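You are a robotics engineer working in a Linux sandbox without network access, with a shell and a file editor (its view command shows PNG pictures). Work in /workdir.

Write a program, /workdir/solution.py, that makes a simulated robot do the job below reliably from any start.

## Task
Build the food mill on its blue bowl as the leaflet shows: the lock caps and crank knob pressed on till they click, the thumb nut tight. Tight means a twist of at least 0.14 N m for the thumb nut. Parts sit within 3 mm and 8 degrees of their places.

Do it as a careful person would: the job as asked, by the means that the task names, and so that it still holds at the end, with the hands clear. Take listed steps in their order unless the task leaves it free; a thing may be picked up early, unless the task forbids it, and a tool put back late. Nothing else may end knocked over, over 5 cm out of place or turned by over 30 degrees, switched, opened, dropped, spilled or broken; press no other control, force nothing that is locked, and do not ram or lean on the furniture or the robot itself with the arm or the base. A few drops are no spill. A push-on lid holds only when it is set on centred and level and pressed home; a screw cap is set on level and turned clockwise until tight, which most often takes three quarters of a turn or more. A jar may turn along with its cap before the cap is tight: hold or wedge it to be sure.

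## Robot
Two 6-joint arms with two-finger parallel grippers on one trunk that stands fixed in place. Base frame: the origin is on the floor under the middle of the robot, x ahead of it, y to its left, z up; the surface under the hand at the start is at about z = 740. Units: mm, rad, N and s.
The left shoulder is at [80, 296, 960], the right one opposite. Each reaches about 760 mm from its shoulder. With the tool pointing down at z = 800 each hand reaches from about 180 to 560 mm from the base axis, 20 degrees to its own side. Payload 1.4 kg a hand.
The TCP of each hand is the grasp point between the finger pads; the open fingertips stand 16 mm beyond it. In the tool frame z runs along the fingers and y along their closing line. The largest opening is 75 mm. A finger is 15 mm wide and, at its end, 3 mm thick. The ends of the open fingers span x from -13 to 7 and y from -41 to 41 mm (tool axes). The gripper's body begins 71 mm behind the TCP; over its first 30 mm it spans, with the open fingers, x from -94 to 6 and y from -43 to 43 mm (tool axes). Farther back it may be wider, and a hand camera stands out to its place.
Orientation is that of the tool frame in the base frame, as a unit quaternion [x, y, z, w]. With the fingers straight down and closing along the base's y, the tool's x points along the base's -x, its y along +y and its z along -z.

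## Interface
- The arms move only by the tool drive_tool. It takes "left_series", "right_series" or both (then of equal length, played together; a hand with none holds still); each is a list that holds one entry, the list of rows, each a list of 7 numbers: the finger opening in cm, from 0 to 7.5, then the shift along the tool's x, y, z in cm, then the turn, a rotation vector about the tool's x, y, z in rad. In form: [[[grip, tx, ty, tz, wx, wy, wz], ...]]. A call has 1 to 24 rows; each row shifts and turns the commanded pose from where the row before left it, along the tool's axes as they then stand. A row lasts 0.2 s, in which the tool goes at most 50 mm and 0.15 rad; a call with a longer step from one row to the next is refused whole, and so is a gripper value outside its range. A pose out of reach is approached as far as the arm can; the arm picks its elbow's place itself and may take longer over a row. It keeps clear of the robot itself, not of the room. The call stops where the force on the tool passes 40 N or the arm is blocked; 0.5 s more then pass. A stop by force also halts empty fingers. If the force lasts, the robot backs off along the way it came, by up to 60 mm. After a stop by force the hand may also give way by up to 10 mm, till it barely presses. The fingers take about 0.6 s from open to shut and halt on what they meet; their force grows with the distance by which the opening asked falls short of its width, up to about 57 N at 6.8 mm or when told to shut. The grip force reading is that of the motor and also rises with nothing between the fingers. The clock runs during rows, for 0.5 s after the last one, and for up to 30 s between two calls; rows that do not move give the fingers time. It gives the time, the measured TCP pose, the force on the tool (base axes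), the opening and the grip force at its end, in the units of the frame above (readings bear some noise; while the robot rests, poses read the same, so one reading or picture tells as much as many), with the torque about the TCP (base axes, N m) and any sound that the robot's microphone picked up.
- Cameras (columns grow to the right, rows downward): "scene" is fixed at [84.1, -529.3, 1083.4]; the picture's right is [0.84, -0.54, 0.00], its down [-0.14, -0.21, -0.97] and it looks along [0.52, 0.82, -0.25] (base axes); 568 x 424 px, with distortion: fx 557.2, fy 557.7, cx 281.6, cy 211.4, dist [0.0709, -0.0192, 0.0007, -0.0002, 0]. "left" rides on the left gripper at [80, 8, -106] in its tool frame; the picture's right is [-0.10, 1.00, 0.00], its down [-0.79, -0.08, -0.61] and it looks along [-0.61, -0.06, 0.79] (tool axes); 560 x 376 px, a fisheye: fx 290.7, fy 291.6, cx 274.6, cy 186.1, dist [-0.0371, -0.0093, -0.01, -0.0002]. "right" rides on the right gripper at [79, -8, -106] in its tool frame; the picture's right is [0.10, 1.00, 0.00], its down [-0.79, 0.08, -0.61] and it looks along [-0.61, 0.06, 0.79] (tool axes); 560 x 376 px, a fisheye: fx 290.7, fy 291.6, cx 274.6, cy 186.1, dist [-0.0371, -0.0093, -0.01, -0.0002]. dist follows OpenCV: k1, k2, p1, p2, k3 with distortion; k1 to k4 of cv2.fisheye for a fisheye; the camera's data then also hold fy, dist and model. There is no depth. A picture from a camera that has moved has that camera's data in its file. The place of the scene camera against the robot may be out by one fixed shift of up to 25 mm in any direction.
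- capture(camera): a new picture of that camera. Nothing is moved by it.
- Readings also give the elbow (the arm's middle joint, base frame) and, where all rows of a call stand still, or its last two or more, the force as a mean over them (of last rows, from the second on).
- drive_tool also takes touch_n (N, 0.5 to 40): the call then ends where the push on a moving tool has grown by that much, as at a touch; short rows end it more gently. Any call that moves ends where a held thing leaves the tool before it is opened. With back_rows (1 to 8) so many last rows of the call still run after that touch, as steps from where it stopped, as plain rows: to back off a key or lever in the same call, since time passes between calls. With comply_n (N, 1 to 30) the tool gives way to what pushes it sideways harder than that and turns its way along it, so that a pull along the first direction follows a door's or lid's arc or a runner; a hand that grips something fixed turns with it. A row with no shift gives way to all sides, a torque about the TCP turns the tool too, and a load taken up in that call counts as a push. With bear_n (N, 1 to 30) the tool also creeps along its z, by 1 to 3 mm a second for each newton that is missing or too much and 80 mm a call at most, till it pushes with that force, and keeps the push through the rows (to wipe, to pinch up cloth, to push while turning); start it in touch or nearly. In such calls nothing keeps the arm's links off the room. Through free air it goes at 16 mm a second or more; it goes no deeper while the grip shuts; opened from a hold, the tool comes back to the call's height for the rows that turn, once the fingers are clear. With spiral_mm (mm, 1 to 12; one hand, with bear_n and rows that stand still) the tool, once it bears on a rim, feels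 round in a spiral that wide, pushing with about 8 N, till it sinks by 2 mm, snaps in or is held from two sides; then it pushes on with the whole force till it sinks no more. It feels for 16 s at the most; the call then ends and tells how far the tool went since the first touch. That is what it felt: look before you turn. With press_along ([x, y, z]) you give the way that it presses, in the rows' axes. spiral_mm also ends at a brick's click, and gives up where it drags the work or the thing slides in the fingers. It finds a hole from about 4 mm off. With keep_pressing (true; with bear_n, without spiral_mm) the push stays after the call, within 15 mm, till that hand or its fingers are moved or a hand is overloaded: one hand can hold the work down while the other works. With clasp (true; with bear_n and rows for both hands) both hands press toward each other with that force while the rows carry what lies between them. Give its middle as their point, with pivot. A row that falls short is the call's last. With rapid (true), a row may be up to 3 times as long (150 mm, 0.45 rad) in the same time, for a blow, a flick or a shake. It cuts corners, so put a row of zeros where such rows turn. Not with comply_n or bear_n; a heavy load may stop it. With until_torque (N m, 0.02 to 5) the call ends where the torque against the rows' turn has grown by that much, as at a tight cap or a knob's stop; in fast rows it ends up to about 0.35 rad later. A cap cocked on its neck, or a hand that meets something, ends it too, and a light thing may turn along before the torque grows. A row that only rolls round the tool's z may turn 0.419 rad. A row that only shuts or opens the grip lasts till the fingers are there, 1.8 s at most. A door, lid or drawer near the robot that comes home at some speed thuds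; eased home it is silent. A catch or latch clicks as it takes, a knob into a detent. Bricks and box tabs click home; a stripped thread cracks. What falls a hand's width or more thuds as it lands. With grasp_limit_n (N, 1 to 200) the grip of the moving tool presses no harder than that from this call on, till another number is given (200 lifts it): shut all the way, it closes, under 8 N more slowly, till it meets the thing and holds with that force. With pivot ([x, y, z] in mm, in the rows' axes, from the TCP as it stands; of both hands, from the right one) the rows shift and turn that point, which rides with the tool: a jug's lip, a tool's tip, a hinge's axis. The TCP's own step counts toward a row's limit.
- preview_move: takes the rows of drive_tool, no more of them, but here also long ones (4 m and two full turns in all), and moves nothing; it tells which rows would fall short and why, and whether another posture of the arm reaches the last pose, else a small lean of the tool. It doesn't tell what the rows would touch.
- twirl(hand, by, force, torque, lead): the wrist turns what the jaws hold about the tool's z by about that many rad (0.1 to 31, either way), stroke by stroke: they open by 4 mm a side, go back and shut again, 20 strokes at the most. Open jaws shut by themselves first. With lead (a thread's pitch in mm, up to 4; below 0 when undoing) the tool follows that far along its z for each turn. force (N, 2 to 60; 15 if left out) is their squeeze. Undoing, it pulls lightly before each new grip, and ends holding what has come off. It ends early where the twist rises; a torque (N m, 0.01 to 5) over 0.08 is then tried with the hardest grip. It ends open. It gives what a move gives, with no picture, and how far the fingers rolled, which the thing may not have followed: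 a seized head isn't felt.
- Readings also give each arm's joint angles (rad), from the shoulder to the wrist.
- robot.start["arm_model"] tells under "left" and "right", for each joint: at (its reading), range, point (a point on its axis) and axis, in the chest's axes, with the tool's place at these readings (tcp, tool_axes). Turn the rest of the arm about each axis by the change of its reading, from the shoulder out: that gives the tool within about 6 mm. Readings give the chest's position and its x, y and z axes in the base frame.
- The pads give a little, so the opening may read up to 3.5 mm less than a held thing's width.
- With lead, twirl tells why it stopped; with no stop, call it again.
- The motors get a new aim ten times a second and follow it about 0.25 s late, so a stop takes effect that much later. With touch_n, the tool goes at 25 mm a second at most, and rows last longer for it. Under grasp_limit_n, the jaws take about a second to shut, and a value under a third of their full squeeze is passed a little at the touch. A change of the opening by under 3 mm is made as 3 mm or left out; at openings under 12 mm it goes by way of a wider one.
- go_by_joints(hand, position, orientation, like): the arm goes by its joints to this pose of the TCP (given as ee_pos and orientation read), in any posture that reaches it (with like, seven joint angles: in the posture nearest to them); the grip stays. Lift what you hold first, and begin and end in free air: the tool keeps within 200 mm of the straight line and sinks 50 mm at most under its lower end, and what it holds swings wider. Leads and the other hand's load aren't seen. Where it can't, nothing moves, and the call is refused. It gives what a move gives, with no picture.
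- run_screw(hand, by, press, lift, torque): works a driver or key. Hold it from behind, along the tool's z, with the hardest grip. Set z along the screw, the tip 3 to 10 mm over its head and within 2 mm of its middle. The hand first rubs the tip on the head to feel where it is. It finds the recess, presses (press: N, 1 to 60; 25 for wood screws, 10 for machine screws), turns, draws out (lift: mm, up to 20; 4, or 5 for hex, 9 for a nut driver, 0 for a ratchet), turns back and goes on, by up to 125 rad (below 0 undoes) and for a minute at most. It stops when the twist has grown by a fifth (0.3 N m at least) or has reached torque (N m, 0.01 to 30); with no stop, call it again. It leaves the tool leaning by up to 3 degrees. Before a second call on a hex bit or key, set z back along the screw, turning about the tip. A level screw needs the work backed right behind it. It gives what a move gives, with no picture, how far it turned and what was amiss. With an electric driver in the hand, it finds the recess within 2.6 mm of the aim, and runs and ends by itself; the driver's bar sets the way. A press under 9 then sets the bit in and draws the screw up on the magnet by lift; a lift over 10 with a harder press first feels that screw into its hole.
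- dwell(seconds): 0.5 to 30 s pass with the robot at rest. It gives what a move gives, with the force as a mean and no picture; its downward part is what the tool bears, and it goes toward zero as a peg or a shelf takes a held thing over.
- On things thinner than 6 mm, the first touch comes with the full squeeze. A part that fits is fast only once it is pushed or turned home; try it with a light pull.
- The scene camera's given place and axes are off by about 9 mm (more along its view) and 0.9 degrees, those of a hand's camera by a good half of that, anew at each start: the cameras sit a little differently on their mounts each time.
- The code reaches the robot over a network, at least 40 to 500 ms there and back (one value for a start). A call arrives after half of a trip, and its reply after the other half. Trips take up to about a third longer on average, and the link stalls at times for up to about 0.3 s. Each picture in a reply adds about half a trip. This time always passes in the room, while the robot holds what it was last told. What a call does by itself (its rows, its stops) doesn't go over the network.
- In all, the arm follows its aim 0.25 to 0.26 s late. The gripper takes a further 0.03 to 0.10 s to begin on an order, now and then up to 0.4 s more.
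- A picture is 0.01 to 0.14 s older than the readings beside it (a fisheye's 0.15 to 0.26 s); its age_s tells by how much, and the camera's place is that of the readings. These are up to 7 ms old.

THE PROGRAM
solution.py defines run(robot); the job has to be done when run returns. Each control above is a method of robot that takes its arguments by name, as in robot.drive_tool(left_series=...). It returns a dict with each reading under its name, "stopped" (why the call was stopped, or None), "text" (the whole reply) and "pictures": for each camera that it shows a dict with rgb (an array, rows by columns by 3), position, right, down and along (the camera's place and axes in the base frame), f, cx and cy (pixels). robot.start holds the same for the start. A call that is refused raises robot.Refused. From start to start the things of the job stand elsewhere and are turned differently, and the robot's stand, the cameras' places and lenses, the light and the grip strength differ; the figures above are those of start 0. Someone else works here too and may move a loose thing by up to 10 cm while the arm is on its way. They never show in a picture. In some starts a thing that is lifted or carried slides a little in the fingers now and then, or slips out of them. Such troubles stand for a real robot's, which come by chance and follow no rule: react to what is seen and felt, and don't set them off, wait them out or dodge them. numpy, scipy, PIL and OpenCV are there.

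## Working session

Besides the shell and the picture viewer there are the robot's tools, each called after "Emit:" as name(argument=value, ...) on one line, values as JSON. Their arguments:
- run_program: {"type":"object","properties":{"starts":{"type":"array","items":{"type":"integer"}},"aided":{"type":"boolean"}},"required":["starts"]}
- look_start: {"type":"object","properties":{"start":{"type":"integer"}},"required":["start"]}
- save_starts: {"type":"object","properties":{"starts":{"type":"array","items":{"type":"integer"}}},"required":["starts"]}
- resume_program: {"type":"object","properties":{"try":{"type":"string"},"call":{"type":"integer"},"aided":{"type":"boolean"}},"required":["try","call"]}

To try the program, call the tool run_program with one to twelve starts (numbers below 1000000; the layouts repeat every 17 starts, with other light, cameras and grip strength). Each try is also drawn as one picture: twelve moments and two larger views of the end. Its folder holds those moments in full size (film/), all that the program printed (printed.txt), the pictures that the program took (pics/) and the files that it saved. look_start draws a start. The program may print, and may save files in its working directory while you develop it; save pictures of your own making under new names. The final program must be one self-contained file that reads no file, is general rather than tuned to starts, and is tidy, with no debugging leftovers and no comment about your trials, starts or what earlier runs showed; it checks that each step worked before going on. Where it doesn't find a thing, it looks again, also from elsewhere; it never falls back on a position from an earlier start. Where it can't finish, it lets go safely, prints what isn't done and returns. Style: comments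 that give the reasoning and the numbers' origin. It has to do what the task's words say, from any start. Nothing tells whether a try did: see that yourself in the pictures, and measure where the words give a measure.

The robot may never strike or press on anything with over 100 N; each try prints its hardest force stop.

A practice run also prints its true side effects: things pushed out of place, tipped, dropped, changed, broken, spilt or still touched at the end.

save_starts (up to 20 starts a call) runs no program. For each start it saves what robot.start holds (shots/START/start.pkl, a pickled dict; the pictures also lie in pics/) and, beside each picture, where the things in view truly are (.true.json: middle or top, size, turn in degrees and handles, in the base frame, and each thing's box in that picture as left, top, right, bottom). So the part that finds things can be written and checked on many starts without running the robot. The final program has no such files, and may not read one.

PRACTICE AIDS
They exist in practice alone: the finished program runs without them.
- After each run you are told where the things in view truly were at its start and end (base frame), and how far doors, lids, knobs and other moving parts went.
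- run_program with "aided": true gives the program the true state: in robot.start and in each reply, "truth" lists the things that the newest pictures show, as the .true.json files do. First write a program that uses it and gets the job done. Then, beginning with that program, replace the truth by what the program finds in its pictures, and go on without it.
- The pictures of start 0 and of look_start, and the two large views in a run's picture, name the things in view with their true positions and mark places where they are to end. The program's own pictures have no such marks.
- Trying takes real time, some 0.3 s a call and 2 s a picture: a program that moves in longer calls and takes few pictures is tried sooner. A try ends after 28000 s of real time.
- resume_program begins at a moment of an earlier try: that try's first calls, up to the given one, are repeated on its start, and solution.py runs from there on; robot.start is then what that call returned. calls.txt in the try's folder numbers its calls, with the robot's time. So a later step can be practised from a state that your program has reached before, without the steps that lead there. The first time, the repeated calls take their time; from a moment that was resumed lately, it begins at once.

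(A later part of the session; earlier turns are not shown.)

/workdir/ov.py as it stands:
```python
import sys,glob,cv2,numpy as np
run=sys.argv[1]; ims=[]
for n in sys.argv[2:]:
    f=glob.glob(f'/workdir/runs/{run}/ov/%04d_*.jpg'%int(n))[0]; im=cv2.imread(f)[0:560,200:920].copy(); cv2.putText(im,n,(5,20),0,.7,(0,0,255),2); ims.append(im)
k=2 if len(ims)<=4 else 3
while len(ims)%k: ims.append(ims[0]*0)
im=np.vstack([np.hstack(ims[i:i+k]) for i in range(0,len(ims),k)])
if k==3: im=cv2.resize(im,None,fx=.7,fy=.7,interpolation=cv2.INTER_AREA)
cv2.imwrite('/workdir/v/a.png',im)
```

Emit:
resume_program(try="012_start0", call=315, aided=true)

```text
start 0: the program ran to its end; ended at 518 s after 137 calls; force stops 3, the hardest at 47 N; side effects: none; picture: runs/013_start0/film.png
truly, at the start (base frame, mm): mill bowl middle [525.0, 252.0, 771.0], turned -91.0 degrees; mill hopper middle [553.0, 457.0, 786.0], turned -79.0 degrees; sieve disc middle [614.0, -77.0, 754.0], turned -123.0 degrees; mill rotor middle [570.0, 109.0, 790.0], turned -51.0 degrees; rotor spring middle [348.0, 419.0, 750.0], turned 7.0 degrees; spring collar middle [342.0, 238.0, 745.0], turned -31.0 degrees; mill bridge middle [449.0, -15.0, 745.0], turned 49.0 degrees; mill crank middle [382.0, 536.0, 753.0], turned 162.0 degrees; lock cap middle [413.0, 94.0, 748.0], turned 126.0 degrees; lock cap middle [384.0, 294.0, 748.0], turned 119.0 degrees; thumb nut middle [409.0, 190.0, 751.0], turned 179.0 degrees; crank knob middle [300.0, 105.0, 751.0], turned -149.0 degrees; red tin lid middle [324.0, -165.0, 746.0], turned -91.0 degrees; annatto tin middle [409.0, -166.0, 764.0], turned -91.0 degrees; orange tin lid middle [322.0, -245.0, 746.0], turned -91.0 degrees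; thyme tin middle [407.0, -246.0, 764.0], turned -91.0 degrees
truly, at the end (base frame, mm): mill bowl middle [526.0, 253.0, 771.0], turned -92.0 degrees; mill hopper middle [526.0, 253.0, 830.0], turned -173.0 degrees; sieve disc middle [528.0, 253.0, 801.0], turned -55.0 degrees; mill rotor middle [528.0, 253.0, 840.0], turned -38.0 degrees; rotor spring middle [528.0, 253.0, 834.0], turned -15.0 degrees; spring collar middle [528.0, 253.0, 849.0], turned -38.0 degrees; mill bridge middle [527.0, 253.0, 860.0], turned 7.0 degrees; mill crank middle [509.0, 269.0, 879.0], turned 142.0 degrees; lock cap middle [454.0, 244.0, 873.0], turned 142.0 degrees; lock cap middle [599.0, 262.0, 873.0], turned 82.0 degrees; thumb nut middle [409.0, 190.0, 751.0], turned 179.0 degrees; crank knob middle [300.0, 105.0, 751.0], turned -149.0 degrees; chili tin middle [406.0, -326.0, 764.0], turned -91.0 degrees; green tin lid middle [321.0, -324.0, 746.0], turned -91.0 degrees; thyme tin middle [407.0, -246.0, 764.0], turned -91.0 degrees; orange tin lid middle [322.0, -245.0, 746.0], turned -91.0 degrees
oot 855.5 | true ([567.0, 250.0, 869.0], 9.0, 19, [836.0, 901.0])
   [62] cap est [454.01 240.9  873.41] yaw 143.9 tilt 1.3 foot 865.2 | true ([503.0, 239.0, 905.0], 142.0, 19, [893.0, 917.0])
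   [62] cap est [637.97 258.7  851.64] yaw 83.3 tilt 9.3 foot 843.5 | true ([639.0, 260.0, 858.0], 83.0, 17, [848.0, 869.0])
   [67] hopper est [527.25 252.15 830.  ] yaw -171.6 tilt 0.2 foot 784.0 | true ([526.0, 253.0, 830.0], -173.0, 0, [784.0, 877.0])
   [67] bridge est [527.59 252.15 860.52] yaw 8.4 tilt 0.3 foot 855.5 | true ([527.0, 253.0, 860.0], 7.0, 0, [855.0, 865.0])
   [67] cap est [453.99 240.9  873.42] yaw 143.8 tilt 1.3 foot 865.2 | true ([454.0, 244.0, 873.0], 142.0, 0, [865.0, 882.0])
   [67] cap est [636.49 256.76 850.73] yaw 82.9 tilt 11.4 foot 842.6 | true ([599.0, 262.0, 873.0], 82.0, 0, [865.0, 882.0])
CHECKPOINT cap-1 call 407
crank plan 7.5 pitch 21.999999999999996
  pick miss [-0.72 -0.53 -0.67]
  opening 19.3 width 22.5
  in hand 0.8399389386177063 0.8571428571428571 [ 0.43  0.01  0.12 -0.52 -0.3  -4.8 ]
   [89] crank est [511.51 266.65 902.3 ] yaw 143.5 tilt 0.5 foot 889.4 | true ([510.0, 268.0, 901.0], 143.0, 0, [888.0, 915.0])
   [89] rotor est [528.8  252.67 839.36] yaw -36.7 tilt 0.5 foot 789.9 | true ([527.0, 253.0, 840.0], -39.0, 0, [790.0, 889.0])
CHECKPOINT crank_over call 436
  lower 20 at [ 0.79  0.92 20.3 ] F [ 2.18 -0.35 -0.63] lag [ 1.28 -0.86  1.16] 
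  lower 16 at [ 0.9   0.63 19.4 ] F [-0.37 -0.07  0.44] lag [ 2.15 -0.8  -2.23] 
  lower 12 at [ 0.28  0.25 11.38] F [ 0.57 -0.15  0.33] lag [ 2.36 -0.82 -1.6 ] 
  lower 9 at [0.47 0.65 9.18] F [ 0.35 -0.28  0.2 ] lag [ 3.03 -0.66 -1.81] 
  lower 6 at [-0.84  0.27  5.48] F [-4.25  0.11 -1.04] lag [ 2.41  0.02 -1.32] 
  lower 3 at [0.03 0.4  3.57] F [-1.53 -0.06 -0.12] lag [ 2.51  0.3  -1.9 ] 
  lower 0 at [ 0.   -0.26  1.18] F [-0.38 -0.08  5.67] lag [ 2.28  0.09 -3.06] 
  lower -2 at [-0.18  0.3   0.49] F [-0.43  0.44 10.95] lag [ 2.36  0.48 -5.53] 
   [98] rotor est [528.77 252.68 839.35] yaw -36.7 tilt 0.5 foot 789.9 | true ([528.0, 253.0, 840.0], -38.0, 0, [790.0, 889.0])
   [98] crank est [510.75 266.1  880.82] yaw 143.5 tilt 0.3 foot 868.0 | true ([509.0, 268.0, 881.0], 143.0, 0, [868.0, 895.0])
   [103] rotor est [528.82 252.63 839.34] yaw -36.9 tilt 0.5 foot 789.8 | true ([528.0, 253.0, 840.0], -38.0, 0, [790.0, 889.0])
   [103] crank est [509.86 267.11 879.6 ] yaw 142.2 tilt 7.9 foot 870.1 | true ([509.0, 269.0, 879.0], 142.0, 8, [861.0, 897.0])
CHECKPOINT crank call 452
```

```bash
cd /workdir && head -42 runs/013_start0/printed.txt | grep -v "hopper est" | cut -c1-420; python ov.py 013_start0 17 24 29 54 62 103
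```

```text
cap plan 4.9 pitch 21.999999999999996
  pick miss [ 0.34  0.42 -1.09]
  opening 15.9 width 16.5
  in hand 0.833764910697937 0.5223880597014925 [-0.55 -0.23  0.12  0.57 -0.76 -0.02]
   [21] cap est [452.39 240.31 888.32] yaw 143.1 tilt 0.5 foot 880.1 | true ([451.0, 240.0, 888.0], 143.0, 1, [879.0, 897.0])
   [21] cap est [383.09 294.13 748.2 ] yaw 119.0 tilt 0.0 foot 739.9 | true ([384.0, 294.0, 748.0], 119.0, 0, [740.0, 757.0])
  lower 12 at [ 0.12  0.11 13.29] F [ 0.21 -0.07  1.18] lag [ 0.29  0.86 -1.89] 
  lower 9 at [-1.03 -0.69  9.43] F [-0.27  0.2   1.33] lag [-0.93  0.9  -2.32] 
  lower 6 at [-1.08 -0.44  5.94] F [-0.41  0.45  0.35] lag [-2.07  1.23 -2.24] 
  press 8 at [-1.25 -0.81 -0.65] F [-1.18  0.82  8.76] 398.1 ['heard: snap'] ['heard']
  press 15 at [-1.33 -0.99 -1.23] F [-3.4  0.8 15.4] 400.0  []
  press 25 at [-1.04 -0.59 -4.71] F [-6.52  1.07 23.2 ] 401.9  []
   [28] bridge est [526.8  252.79 860.44] yaw 8.5 tilt 0.3 foot 855.4 | true ([526.0, 252.0, 860.0], 8.0, 0, [855.0, 865.0])
   [28] cap est [452.85 240.61 868.38] yaw 143.9 tilt 0.4 foot 860.1 | true ([453.0, 241.0, 873.0], 144.0, 2, [865.0, 882.0])
   [28] cap est [383.09 294.13 748.2 ] yaw 119.0 tilt 0.0 foot 739.9 | true ([384.0, 294.0, 748.0], 119.0, 0, [740.0, 757.0])
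   [33] bridge est [526.8  252.65 860.37] yaw 8.6 tilt 0.3 foot 855.4 | true ([526.0, 252.0, 860.0], 8.0, 0, [855.0, 865.0])
   [33] cap est [453.58 241.35 873.27] yaw 144.0 tilt 1.3 foot 865.0 | true ([453.0, 241.0, 873.0], 144.0, 0, [865.0, 882.0])
   [33] cap est [383.07 294.14 748.2 ] yaw 119.0 tilt 0.0 foot 739.9 | true ([384.0, 294.0, 748.0], 119.0, 0, [740.0, 757.0])
CHECKPOINT cap1 call 359
cap plan 5.5 pitch 21.999999999999996
  pick miss [-0.62  0.55 -0.91]
  opening 15.6 width 16.5
  in hand 0.846058189868927 0.5441176470588235 [-0.12 -0.98  0.47  0.37 -0.27 -0.05]
   [55] cap est [454.03 240.88 873.41] yaw 143.8 tilt 1.3 foot 865.2 | true ([453.0, 241.0, 873.0], 144.0, 0, [865.0, 882.0])
   [55] cap est [598.88 262.86 887.52] yaw 83.4 tilt 0.4 foot 879.3 | true ([598.0, 263.0, 887.0], 83.0, 0, [878.0, 896.0])
  lower 12 at [ 0.92 -1.83 16.2 ] F [-2.57  0.28 -0.73] lag [ 0.69 -2.25 -1.8 ] 
  lower 9 at [-0.99  1.58  9.9 ] F [-3.59  0.52 -0.38] lag [ 2.28 -1.5  -2.72] 
  lower 6 at [-0.51  0.81  5.49] F [-4.35  0.18 -0.59] lag [ 2.99 -1.14 -2.26] 
  press 8 at [ 0.28 -6.48 -2.38] F [-0.14  0.4   5.24] 451.1  []
  press 15 at [  0.28 -15.93  -6.86] F [ 1.14  0.58 11.34] 453.1 ['heard: snap'] ['heard']
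  press 25 at [  1.26 -40.44 -20.19] F [ 3.62  0.46 12.8 ] 455.0  []
   [62] bridge est [527.61 252.16 860.5 ] yaw 8.4 tilt 0.3 foot 855.5 | true ([567.0, 250.0, 869.0], 9.0, 19, [836.0, 901.0])
   [62] cap est [454.01 240.9  873.41] yaw 143.9 tilt 1.3 foot 865.2 | true ([503.0, 239.0, 905.0], 142.0, 19, [893.0, 917.0])
   [62] cap est [637.97 258.7  851.64] yaw 83.3 tilt 9.3 foot 843.5 | true ([639.0, 260.0, 858.0], 83.0, 17, [848.0, 869.0])
   [67] bridge est [527.59 252.15 860.52] yaw 8.4 tilt 0.3 foot 855.5 | true ([527.0, 253.0, 860.0], 7.0, 0, [855.0, 865.0])
   [67] cap est [453.99 240.9  873.42] yaw 143.8 tilt 1.3 foot 865.2 | true ([454.0, 244.0, 873.0], 142.0, 0, [865.0, 882.0])
   [67] cap est [636.49 256.76 850.73] yaw 82.9 tilt 11.4 foot 842.6 | true ([599.0, 262.0, 873.0], 82.0, 0, [865.0, 882.0])
CHECKPOINT cap-1 call 407
crank plan 7.5 pitch 21.999999999999996
  pick miss [-0.72 -0.53 -0.67]Traceback (most recent call last):
  File "/workdir/ov.py", line 4, in <module>
    f=glob.glob(f'/workdir/runs/{run}/ov/%04d_*.jpg'%int(n))[0]; im=cv2.imread(f)[0:560,200:920].copy(); cv2.putText(im,n,(5,20),0,.7,(0,0,255),2); ims.append(im)
      ~~~~~~~~~~~~~~~~~~~~~~~~~~~~~~~~~~~~~~~~~~~~~~~~~~~~~~^^^
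IndexError: list index out of range
```

View /workdir/v/a.png

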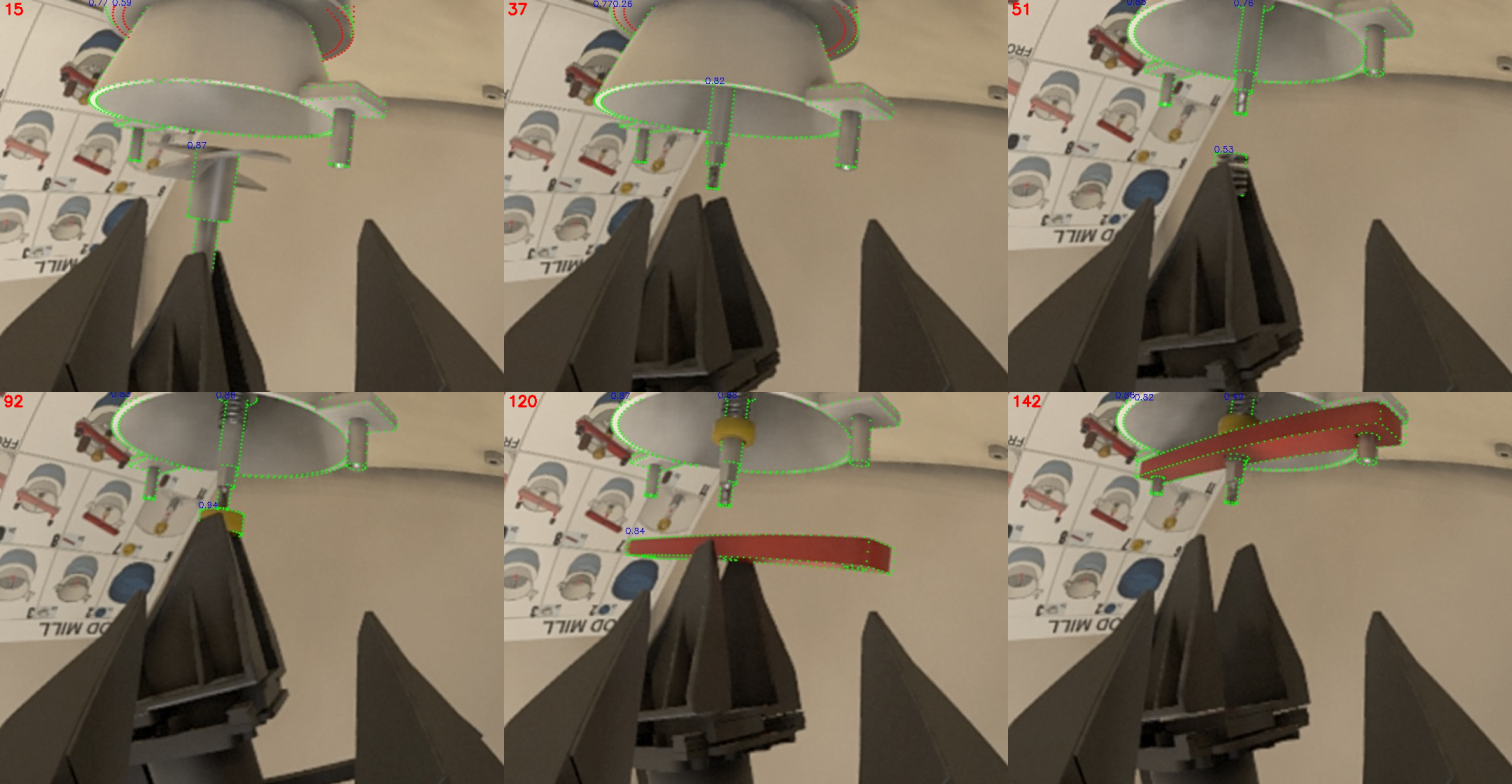

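```bash
cd /workdir && ls runs/013_start0/ov | tr '\n' ' '; python ov.py 013_start0 21 32 62 89 102 103
```

```text
0002_left.jpg 0004_left.jpg 0009_left.jpg 0011_left.jpg 0013_right.jpg 0015_left.jpg 0021_right.jpg 0028_right.jpg 0032_left.jpg 0033_right.jpg 0036_left.jpg 0038_left.jpg 0043_left.jpg 0045_left.jpg 0047_right.jpg 0049_left.jpg 0055_right.jpg 0062_right.jpg 0066_left.jpg 0067_right.jpg 0070_left.jpg 0072_left.jpg 0077_left.jpg 0079_left.jpg 0081_right.jpg 0083_left.jpg 0089_right.jpg 0098_right.jpg 0102_left.jpg 0103_right.jpg 
```

View /workdir/v/a.png

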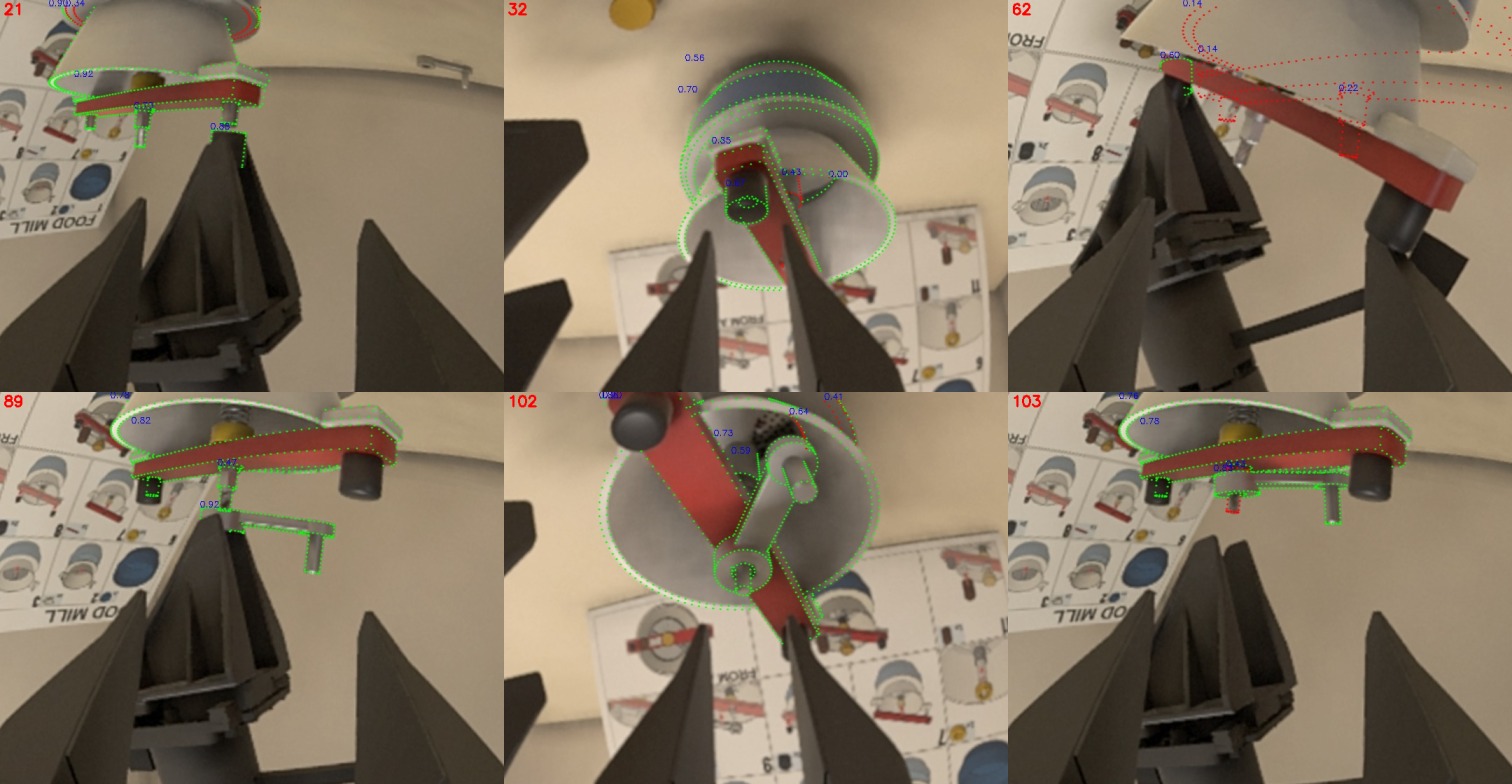

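```bash
cd /workdir; ls; ls src dev runs; wc -l src/*.py dev/*.py; cat mk.sh; cat src/a_math.py src/b_solids.py
```

```text
ba.pkl
crop.py
dev
fing.pkl
lg.py
lib.py
mk.sh
mock.py
ov.py
pics
rows.pkl
runs
shots
solution.py
src
start0
t1.py
t10.py
t11.py
t12.py
t13.py
t14.py
t15.py
t2.py
t3.py
t4.py
t5.py
t6.py
t7.py
t8.py
t9.py
tab.py
v
dev:
base.py
base2.py
cal0.py
debug.py
e1.py
e2.py
e3.py
e4.py
e5.py
geo.py
kin.py
shapes_p.py
x1.py
x2.py
x3.py
x4.py

runs:
002_start1
003_start0
004_start0
005_start0
006_start0
006_start11
006_start8
007_start1
007_start2
007_start3
007_start4
007_start5
007_start7
008_start0
009_start0
010_start0
011_start0
012_start0
013_start0

src:
a_math.py
b_solids.py
c_parts.py
d_sight.py
e_kin.py
f_belief.py
g_hand.py
h_cell.py
j_carry.py
   119 src/a_math.py
   171 src/b_solids.py
    91 src/c_parts.py
   183 src/d_sight.py
    86 src/e_kin.py
   149 src/f_belief.py
   156 src/g_hand.py
   154 src/h_cell.py
   208 src/j_carry.py
    56 dev/base.py
    31 dev/base2.py
    80 dev/cal0.py
   124 dev/debug.py
    16 dev/e1.py
    34 dev/e2.py
    27 dev/e3.py
    25 dev/e4.py
    23 dev/e5.py
   108 dev/geo.py
    29 dev/kin.py
    28 dev/shapes_p.py
    28 dev/x1.py
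    30 dev/x2.py
    24 dev/x3.py
    31 dev/x4.py
  2011 total
#!/bin/bash
# development build: library + debug helpers + an experiment
cat /workdir/src/*.py /workdir/dev/debug.py /workdir/dev/$1.py > /workdir/solution.py && python -c "import ast;ast.parse(open('/workdir/solution.py').read())"
import itertools
import math

import cv2
import numpy as np
from scipy.spatial import ConvexHull

# ----------------------------------------------------------------------------------------------
# Frames. Lengths are mm and angles rad; a pose is a 4x4 matrix; a twist is (shift, turn).
# ----------------------------------------------------------------------------------------------

DEG = math.pi / 180
TABLE = 740.0                       # given height of the table; it also fixes the estimate's z
UP = np.array([0.0, 0.0, 1.0])
EYE3 = np.eye(3)


def rot(turn):
    return cv2.Rodrigues(np.asarray(turn, float).reshape(3, 1))[0]


def turn_of(R):
    """Rotation vector of a rotation matrix."""
    w = np.array([R[2, 1] - R[1, 2], R[0, 2] - R[2, 0], R[1, 0] - R[0, 1]]) / 2
    sine, cosine = math.sqrt(w @ w), (R[0, 0] + R[1, 1] + R[2, 2] - 1) / 2
    if cosine < -0.9:
        return cv2.Rodrigues(np.ascontiguousarray(R))[0].ravel()
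    return w * (math.atan2(sine, cosine) / sine) if sine > 1e-12 else w


def rot_x(a):
    return rot((a, 0, 0))


def rot_y(a):
    return rot((0, a, 0))


def rot_z(a):
    return rot((0, 0, a))


def quaternion_matrix(q):
    v, w = np.asarray(q[:3], float), q[3]
    return rot(unit(v) * 2 * math.atan2(norm(v), w))


def norm(v):
    return np.linalg.norm(v, axis=-1)


def unit(v):
    v = np.asarray(v, float)
    return v / np.maximum(norm(v), 1e-12)[..., None]


def cross(a, b):
    return np.array([a[1] * b[2] - a[2] * b[1], a[2] * b[0] - a[0] * b[2], a[0] * b[1] - a[1] * b[0]])


def skew(v):
    return np.array([[0, -v[2], v[1]], [v[2], 0, -v[0]], [-v[1], v[0], 0]])


def wrap(a, period=2 * math.pi):
    return (a + period / 2) % period - period / 2


def frame(R=EYE3, p=(0, 0, 0)):
    T = np.eye(4)
    T[:3, :3], T[:3, 3] = R, p
    return T


def shift(x=0.0, y=0.0, z=0.0):
    return frame(EYE3, (x, y, z))


def inv(T):
    return frame(T[:3, :3].T, -T[:3, :3].T @ T[:3, 3])


def apply(T, X):
    return np.asarray(X, float) @ T[:3, :3].T + T[:3, 3]


def pose_of(twist):
    return frame(rot(twist[3:]), twist[:3])


def twist_of(T):
    return np.concatenate([T[:3, 3], turn_of(T[:3, :3])])


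def adjoint(T):
    """Carries a twist given in frame T into T's parent frame."""
    A = np.zeros((6, 6))
    A[:3, :3] = A[3:, 3:] = T[:3, :3]
    A[:3, 3:] = skew(T[:3, 3]) @ T[:3, :3]
    return A


def yaw_of(T):
    return math.atan2(T[1, 0], T[0, 0])


def tilt_of(T):
    return math.acos(min(1.0, max(-1.0, T[2, 2])))


def angle_between(a, b):
    return math.acos(min(1.0, max(-1.0, float(unit(a) @ unit(b)))))


def spreads(mm, degrees):
    """Standard deviations of a twist from one value or three for each of its halves."""
    return np.concatenate([np.ones(3) * mm, np.ones(3) * degrees * DEG])


# ----------------------------------------------------------------------------------------------
# Solids. Each can list the edges that an eye may see, tell which rays it blocks, and give the
# distance of points from it. So one model serves both for seeing and for keeping clear.
# ----------------------------------------------------------------------------------------------

def sample_line(a, b, gap):
    """Evenly spaced points on a segment, with their tangents."""
    a, b = np.asarray(a, float), np.asarray(b, float)
    n = max(1, int(round(norm(b - a) / gap)))
    return a + ((np.arange(n) + 0.5) / n)[:, None] * (b - a), np.tile(unit(b - a), (n, 1))


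def sample_circle(x, y, z, r, gap):
    n = int(np.clip(2 * math.pi * r / gap, 12, 96))
    a = (np.arange(n) + 0.5) * 2 * math.pi / n
    return (np.column_stack([x + r * np.cos(a), y + r * np.sin(a), np.full(n, z)]),
            np.column_stack([-np.sin(a), np.cos(a), np.zeros(n)]))


class Lathe:
    """A closed (radius, height) profile turned about a vertical axis."""

    def __init__(self, profile, at=(0, 0), soft=()):
        self.corners = np.array(profile, float)
        self.at = np.array([at[0], at[1], 0.0])
        self.soft = soft            # corners that show no edge
        a, b = self.corners, np.roll(self.corners, -1, 0)
        off_axis = a[:, 0] + b[:, 0] > 0
        self.a, self.b = a[off_axis], b[off_axis]

    def hull_points(self):
        return np.vstack([sample_circle(*self.at[:2], z, r, 1e3)[0] for r, z in self.corners])

    def edges(self, eye, gap):
        found = [sample_circle(*self.at[:2], z, r, gap) for i, (r, z) in enumerate(self.corners)
                 if r > 0 and i not in self.soft]
        e = eye - self.at
        bearing, away = math.atan2(e[1], e[0]), max(math.hypot(e[0], e[1]), 1e-6)
        for (r0, z0), (r1, z1) in zip(self.a, self.b):
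            if z1 - z0 < 1.5:
                continue
            # An outer wall's outline runs where the line of sight grazes its cone.
            cosine = (r0 + (e[2] - z0) * (r1 - r0) / (z1 - z0)) / away
            if abs(cosine) < 1:
                for a in (bearing + math.acos(cosine), bearing - math.acos(cosine)):
                    ray = np.array([math.cos(a), math.sin(a), 0])
                    found.append(sample_line(self.at + r0 * ray + z0 * UP, self.at + r1 * ray + z1 * UP, gap))
        return found

    def blocks(self, origin, direction, length):
        ox, oy, oz = (origin - self.at).T[:, :, None]
        dx, dy, dz = direction.T[:, :, None]
        (r0, z0), (r1, z1) = self.a.T, self.b.T
        flat, far = z0 == z1, length[:, None]
        near = 0.4                  # so that a point isn't hidden by its own surface
        with np.errstate(all='ignore'):
            t = (z0[flat] - oz) / dz
            r = np.hypot(ox + t * dx, oy + t * dy)
            hit = ((t > near) & (t < far) & ((r - r0[flat]) * (r - r1[flat]) < 0)).any(1)
            r0, z0, r1, z1 = r0[~flat], z0[~flat], r1[~flat], z1[~flat]
            slope = (r1 - r0) / (z1 - z0)
            m, n = r0 + slope * (oz - z0), slope * dz
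            a, b, c = dx * dx + dy * dy - n * n, ox * dx + oy * dy - m * n, ox * ox + oy * oy - m * m
            # A ray that only grazes (chord under 0.8 mm) belongs to the outline.
            root = np.sqrt(np.where(b * b - a * c > (near * a) ** 2, b * b - a * c, np.nan))
            for t in ((root - b) / a, (-root - b) / a):
                z = oz + t * dz
                hit |= ((t > near) & (t < far) & ((z - z0) * (z - z1) < 0)).any(1)
        return hit

    def distance(self, X):
        X = X - self.at
        p = np.column_stack([np.hypot(X[:, 0], X[:, 1]), X[:, 2]])[:, None]
        side, to = self.b - self.a, p - self.a
        t = np.clip((to * side).sum(2) / (side * side).sum(1), 0, 1)
        d = norm(to - t[..., None] * side).min(1)
        with np.errstate(all='ignore'):
            level = to[..., 1] / side[:, 1]
            crossings = (((self.a[:, 1] > p[..., 1]) != (self.b[:, 1] > p[..., 1]))
                         & (level * side[:, 0] > to[..., 0])).sum(1)
        return np.where(crossings % 2 == 1, -d, d)


class Hull:
    """The convex hull of some points; its visible edges are given as segments and circles."""

    def __init__(self, points, lines=(), circles=(), grow=0.0):
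        self.points, self.lines, self.circles = np.array(points, float), lines, circles
        planes = ConvexHull(self.points).equations
        planes = planes[np.unique(planes.round(5), axis=0, return_index=True)[1]]
        self.normals, self.offsets = planes[:, :3], grow - planes[:, 3]

    def hull_points(self):
        return self.points

    def edges(self, eye, gap):
        return ([sample_line(a, b, gap) for a, b in self.lines]
                + [sample_circle(*circle, gap) for circle in self.circles])

    def blocks(self, origin, direction, length):
        rate = direction @ self.normals.T
        rate[np.abs(rate) < 1e-9] = 1e-9
        t = (self.offsets + 1e-6 - origin @ self.normals.T) / rate
        enters = np.maximum(np.where(rate < 0, t, -np.inf).max(1), 0)
        return np.minimum(np.where(rate > 0, t, np.inf).min(1), length) > enters + 0.4

    def distance(self, X):
        """Exact in front of a face, too small (so on the safe side) off a corner."""
        return (X @ self.normals.T - self.offsets).max(1)


def prism(outline, z0, z1, holes=(), seams=()):
    """A convex outline drawn up from z0 to z1. Seams are sides that merge into another solid."""
    lines = []
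    for i, a in enumerate(outline):
        b = outline[(i + 1) % len(outline)]
        if i not in seams:
            lines += [((*a, z0), (*b, z0)), ((*a, z1), (*b, z1))]
            if (i - 1) % len(outline) not in seams:
                lines.append(((*a, z0), (*a, z1)))
    return Hull([(*a, z) for a in outline for z in (z0, z1)], lines, [(x, 0, z1, r) for x, r in holes])


def bar(x0, x1, half, z0, z1, holes=(), seams=()):
    """A box along x; its sides 1 and 3 are the ends at x1 and x0."""
    return prism([(x0, -half), (x1, -half), (x1, half), (x0, half)], z0, z1, holes, seams)


def rod(r, z0, z1, at=(0, 0), soft=()):
    return Lathe([(0, z0), (r, z0), (r, z1), (0, z1)], at, soft)


def tube(bore, r, z0, z1):
    return Lathe([(bore, z0), (r, z0), (r, z1), (bore, z1)])


class Shape:
    """A union of solids."""

    def __init__(self, *solids):
        self.solids = solids
        self.points = np.vstack([s.hull_points() for s in solids])
        low, high = self.points.min(0), self.points.max(0)
        self.middle, self.height = (low + high) / 2, high[2]
        self.radius = norm(self.points - self.middle).max()
        self.spread = norm(self.points[:, :2] - self.middle[:2]).max()

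    def edges(self, eye, gap):
        found = [e for s in self.solids for e in s.edges(eye, gap)]
        return np.vstack([e[0] for e in found]), np.vstack([e[1] for e in found])

    def hides(self, X, eye):
        """Which of the points X the shape hides from the eye (all in the shape's frame)."""
        length = norm(eye - X)
        direction = (eye - X) / length[:, None]
        along = np.clip(((self.middle - X) * direction).sum(1), 0, length)
        near = np.flatnonzero(norm(X + along[:, None] * direction - self.middle) < self.radius + 2)
        hidden = np.zeros(len(X), bool)
        for solid in self.solids:
            if len(near):
                hit = solid.blocks(X[near], direction[near], length[near])
                hidden[near[hit]] = True
                near = near[~hit]
        return hidden

    def clearance(self, X, enough):
        """Least distance of the points X from the shape, up to 'enough'."""
        X = X[norm(X - self.middle) < self.radius + enough]
        return min([enough] + [s.distance(X).min() for s in self.solids]) if len(X) else enough
```

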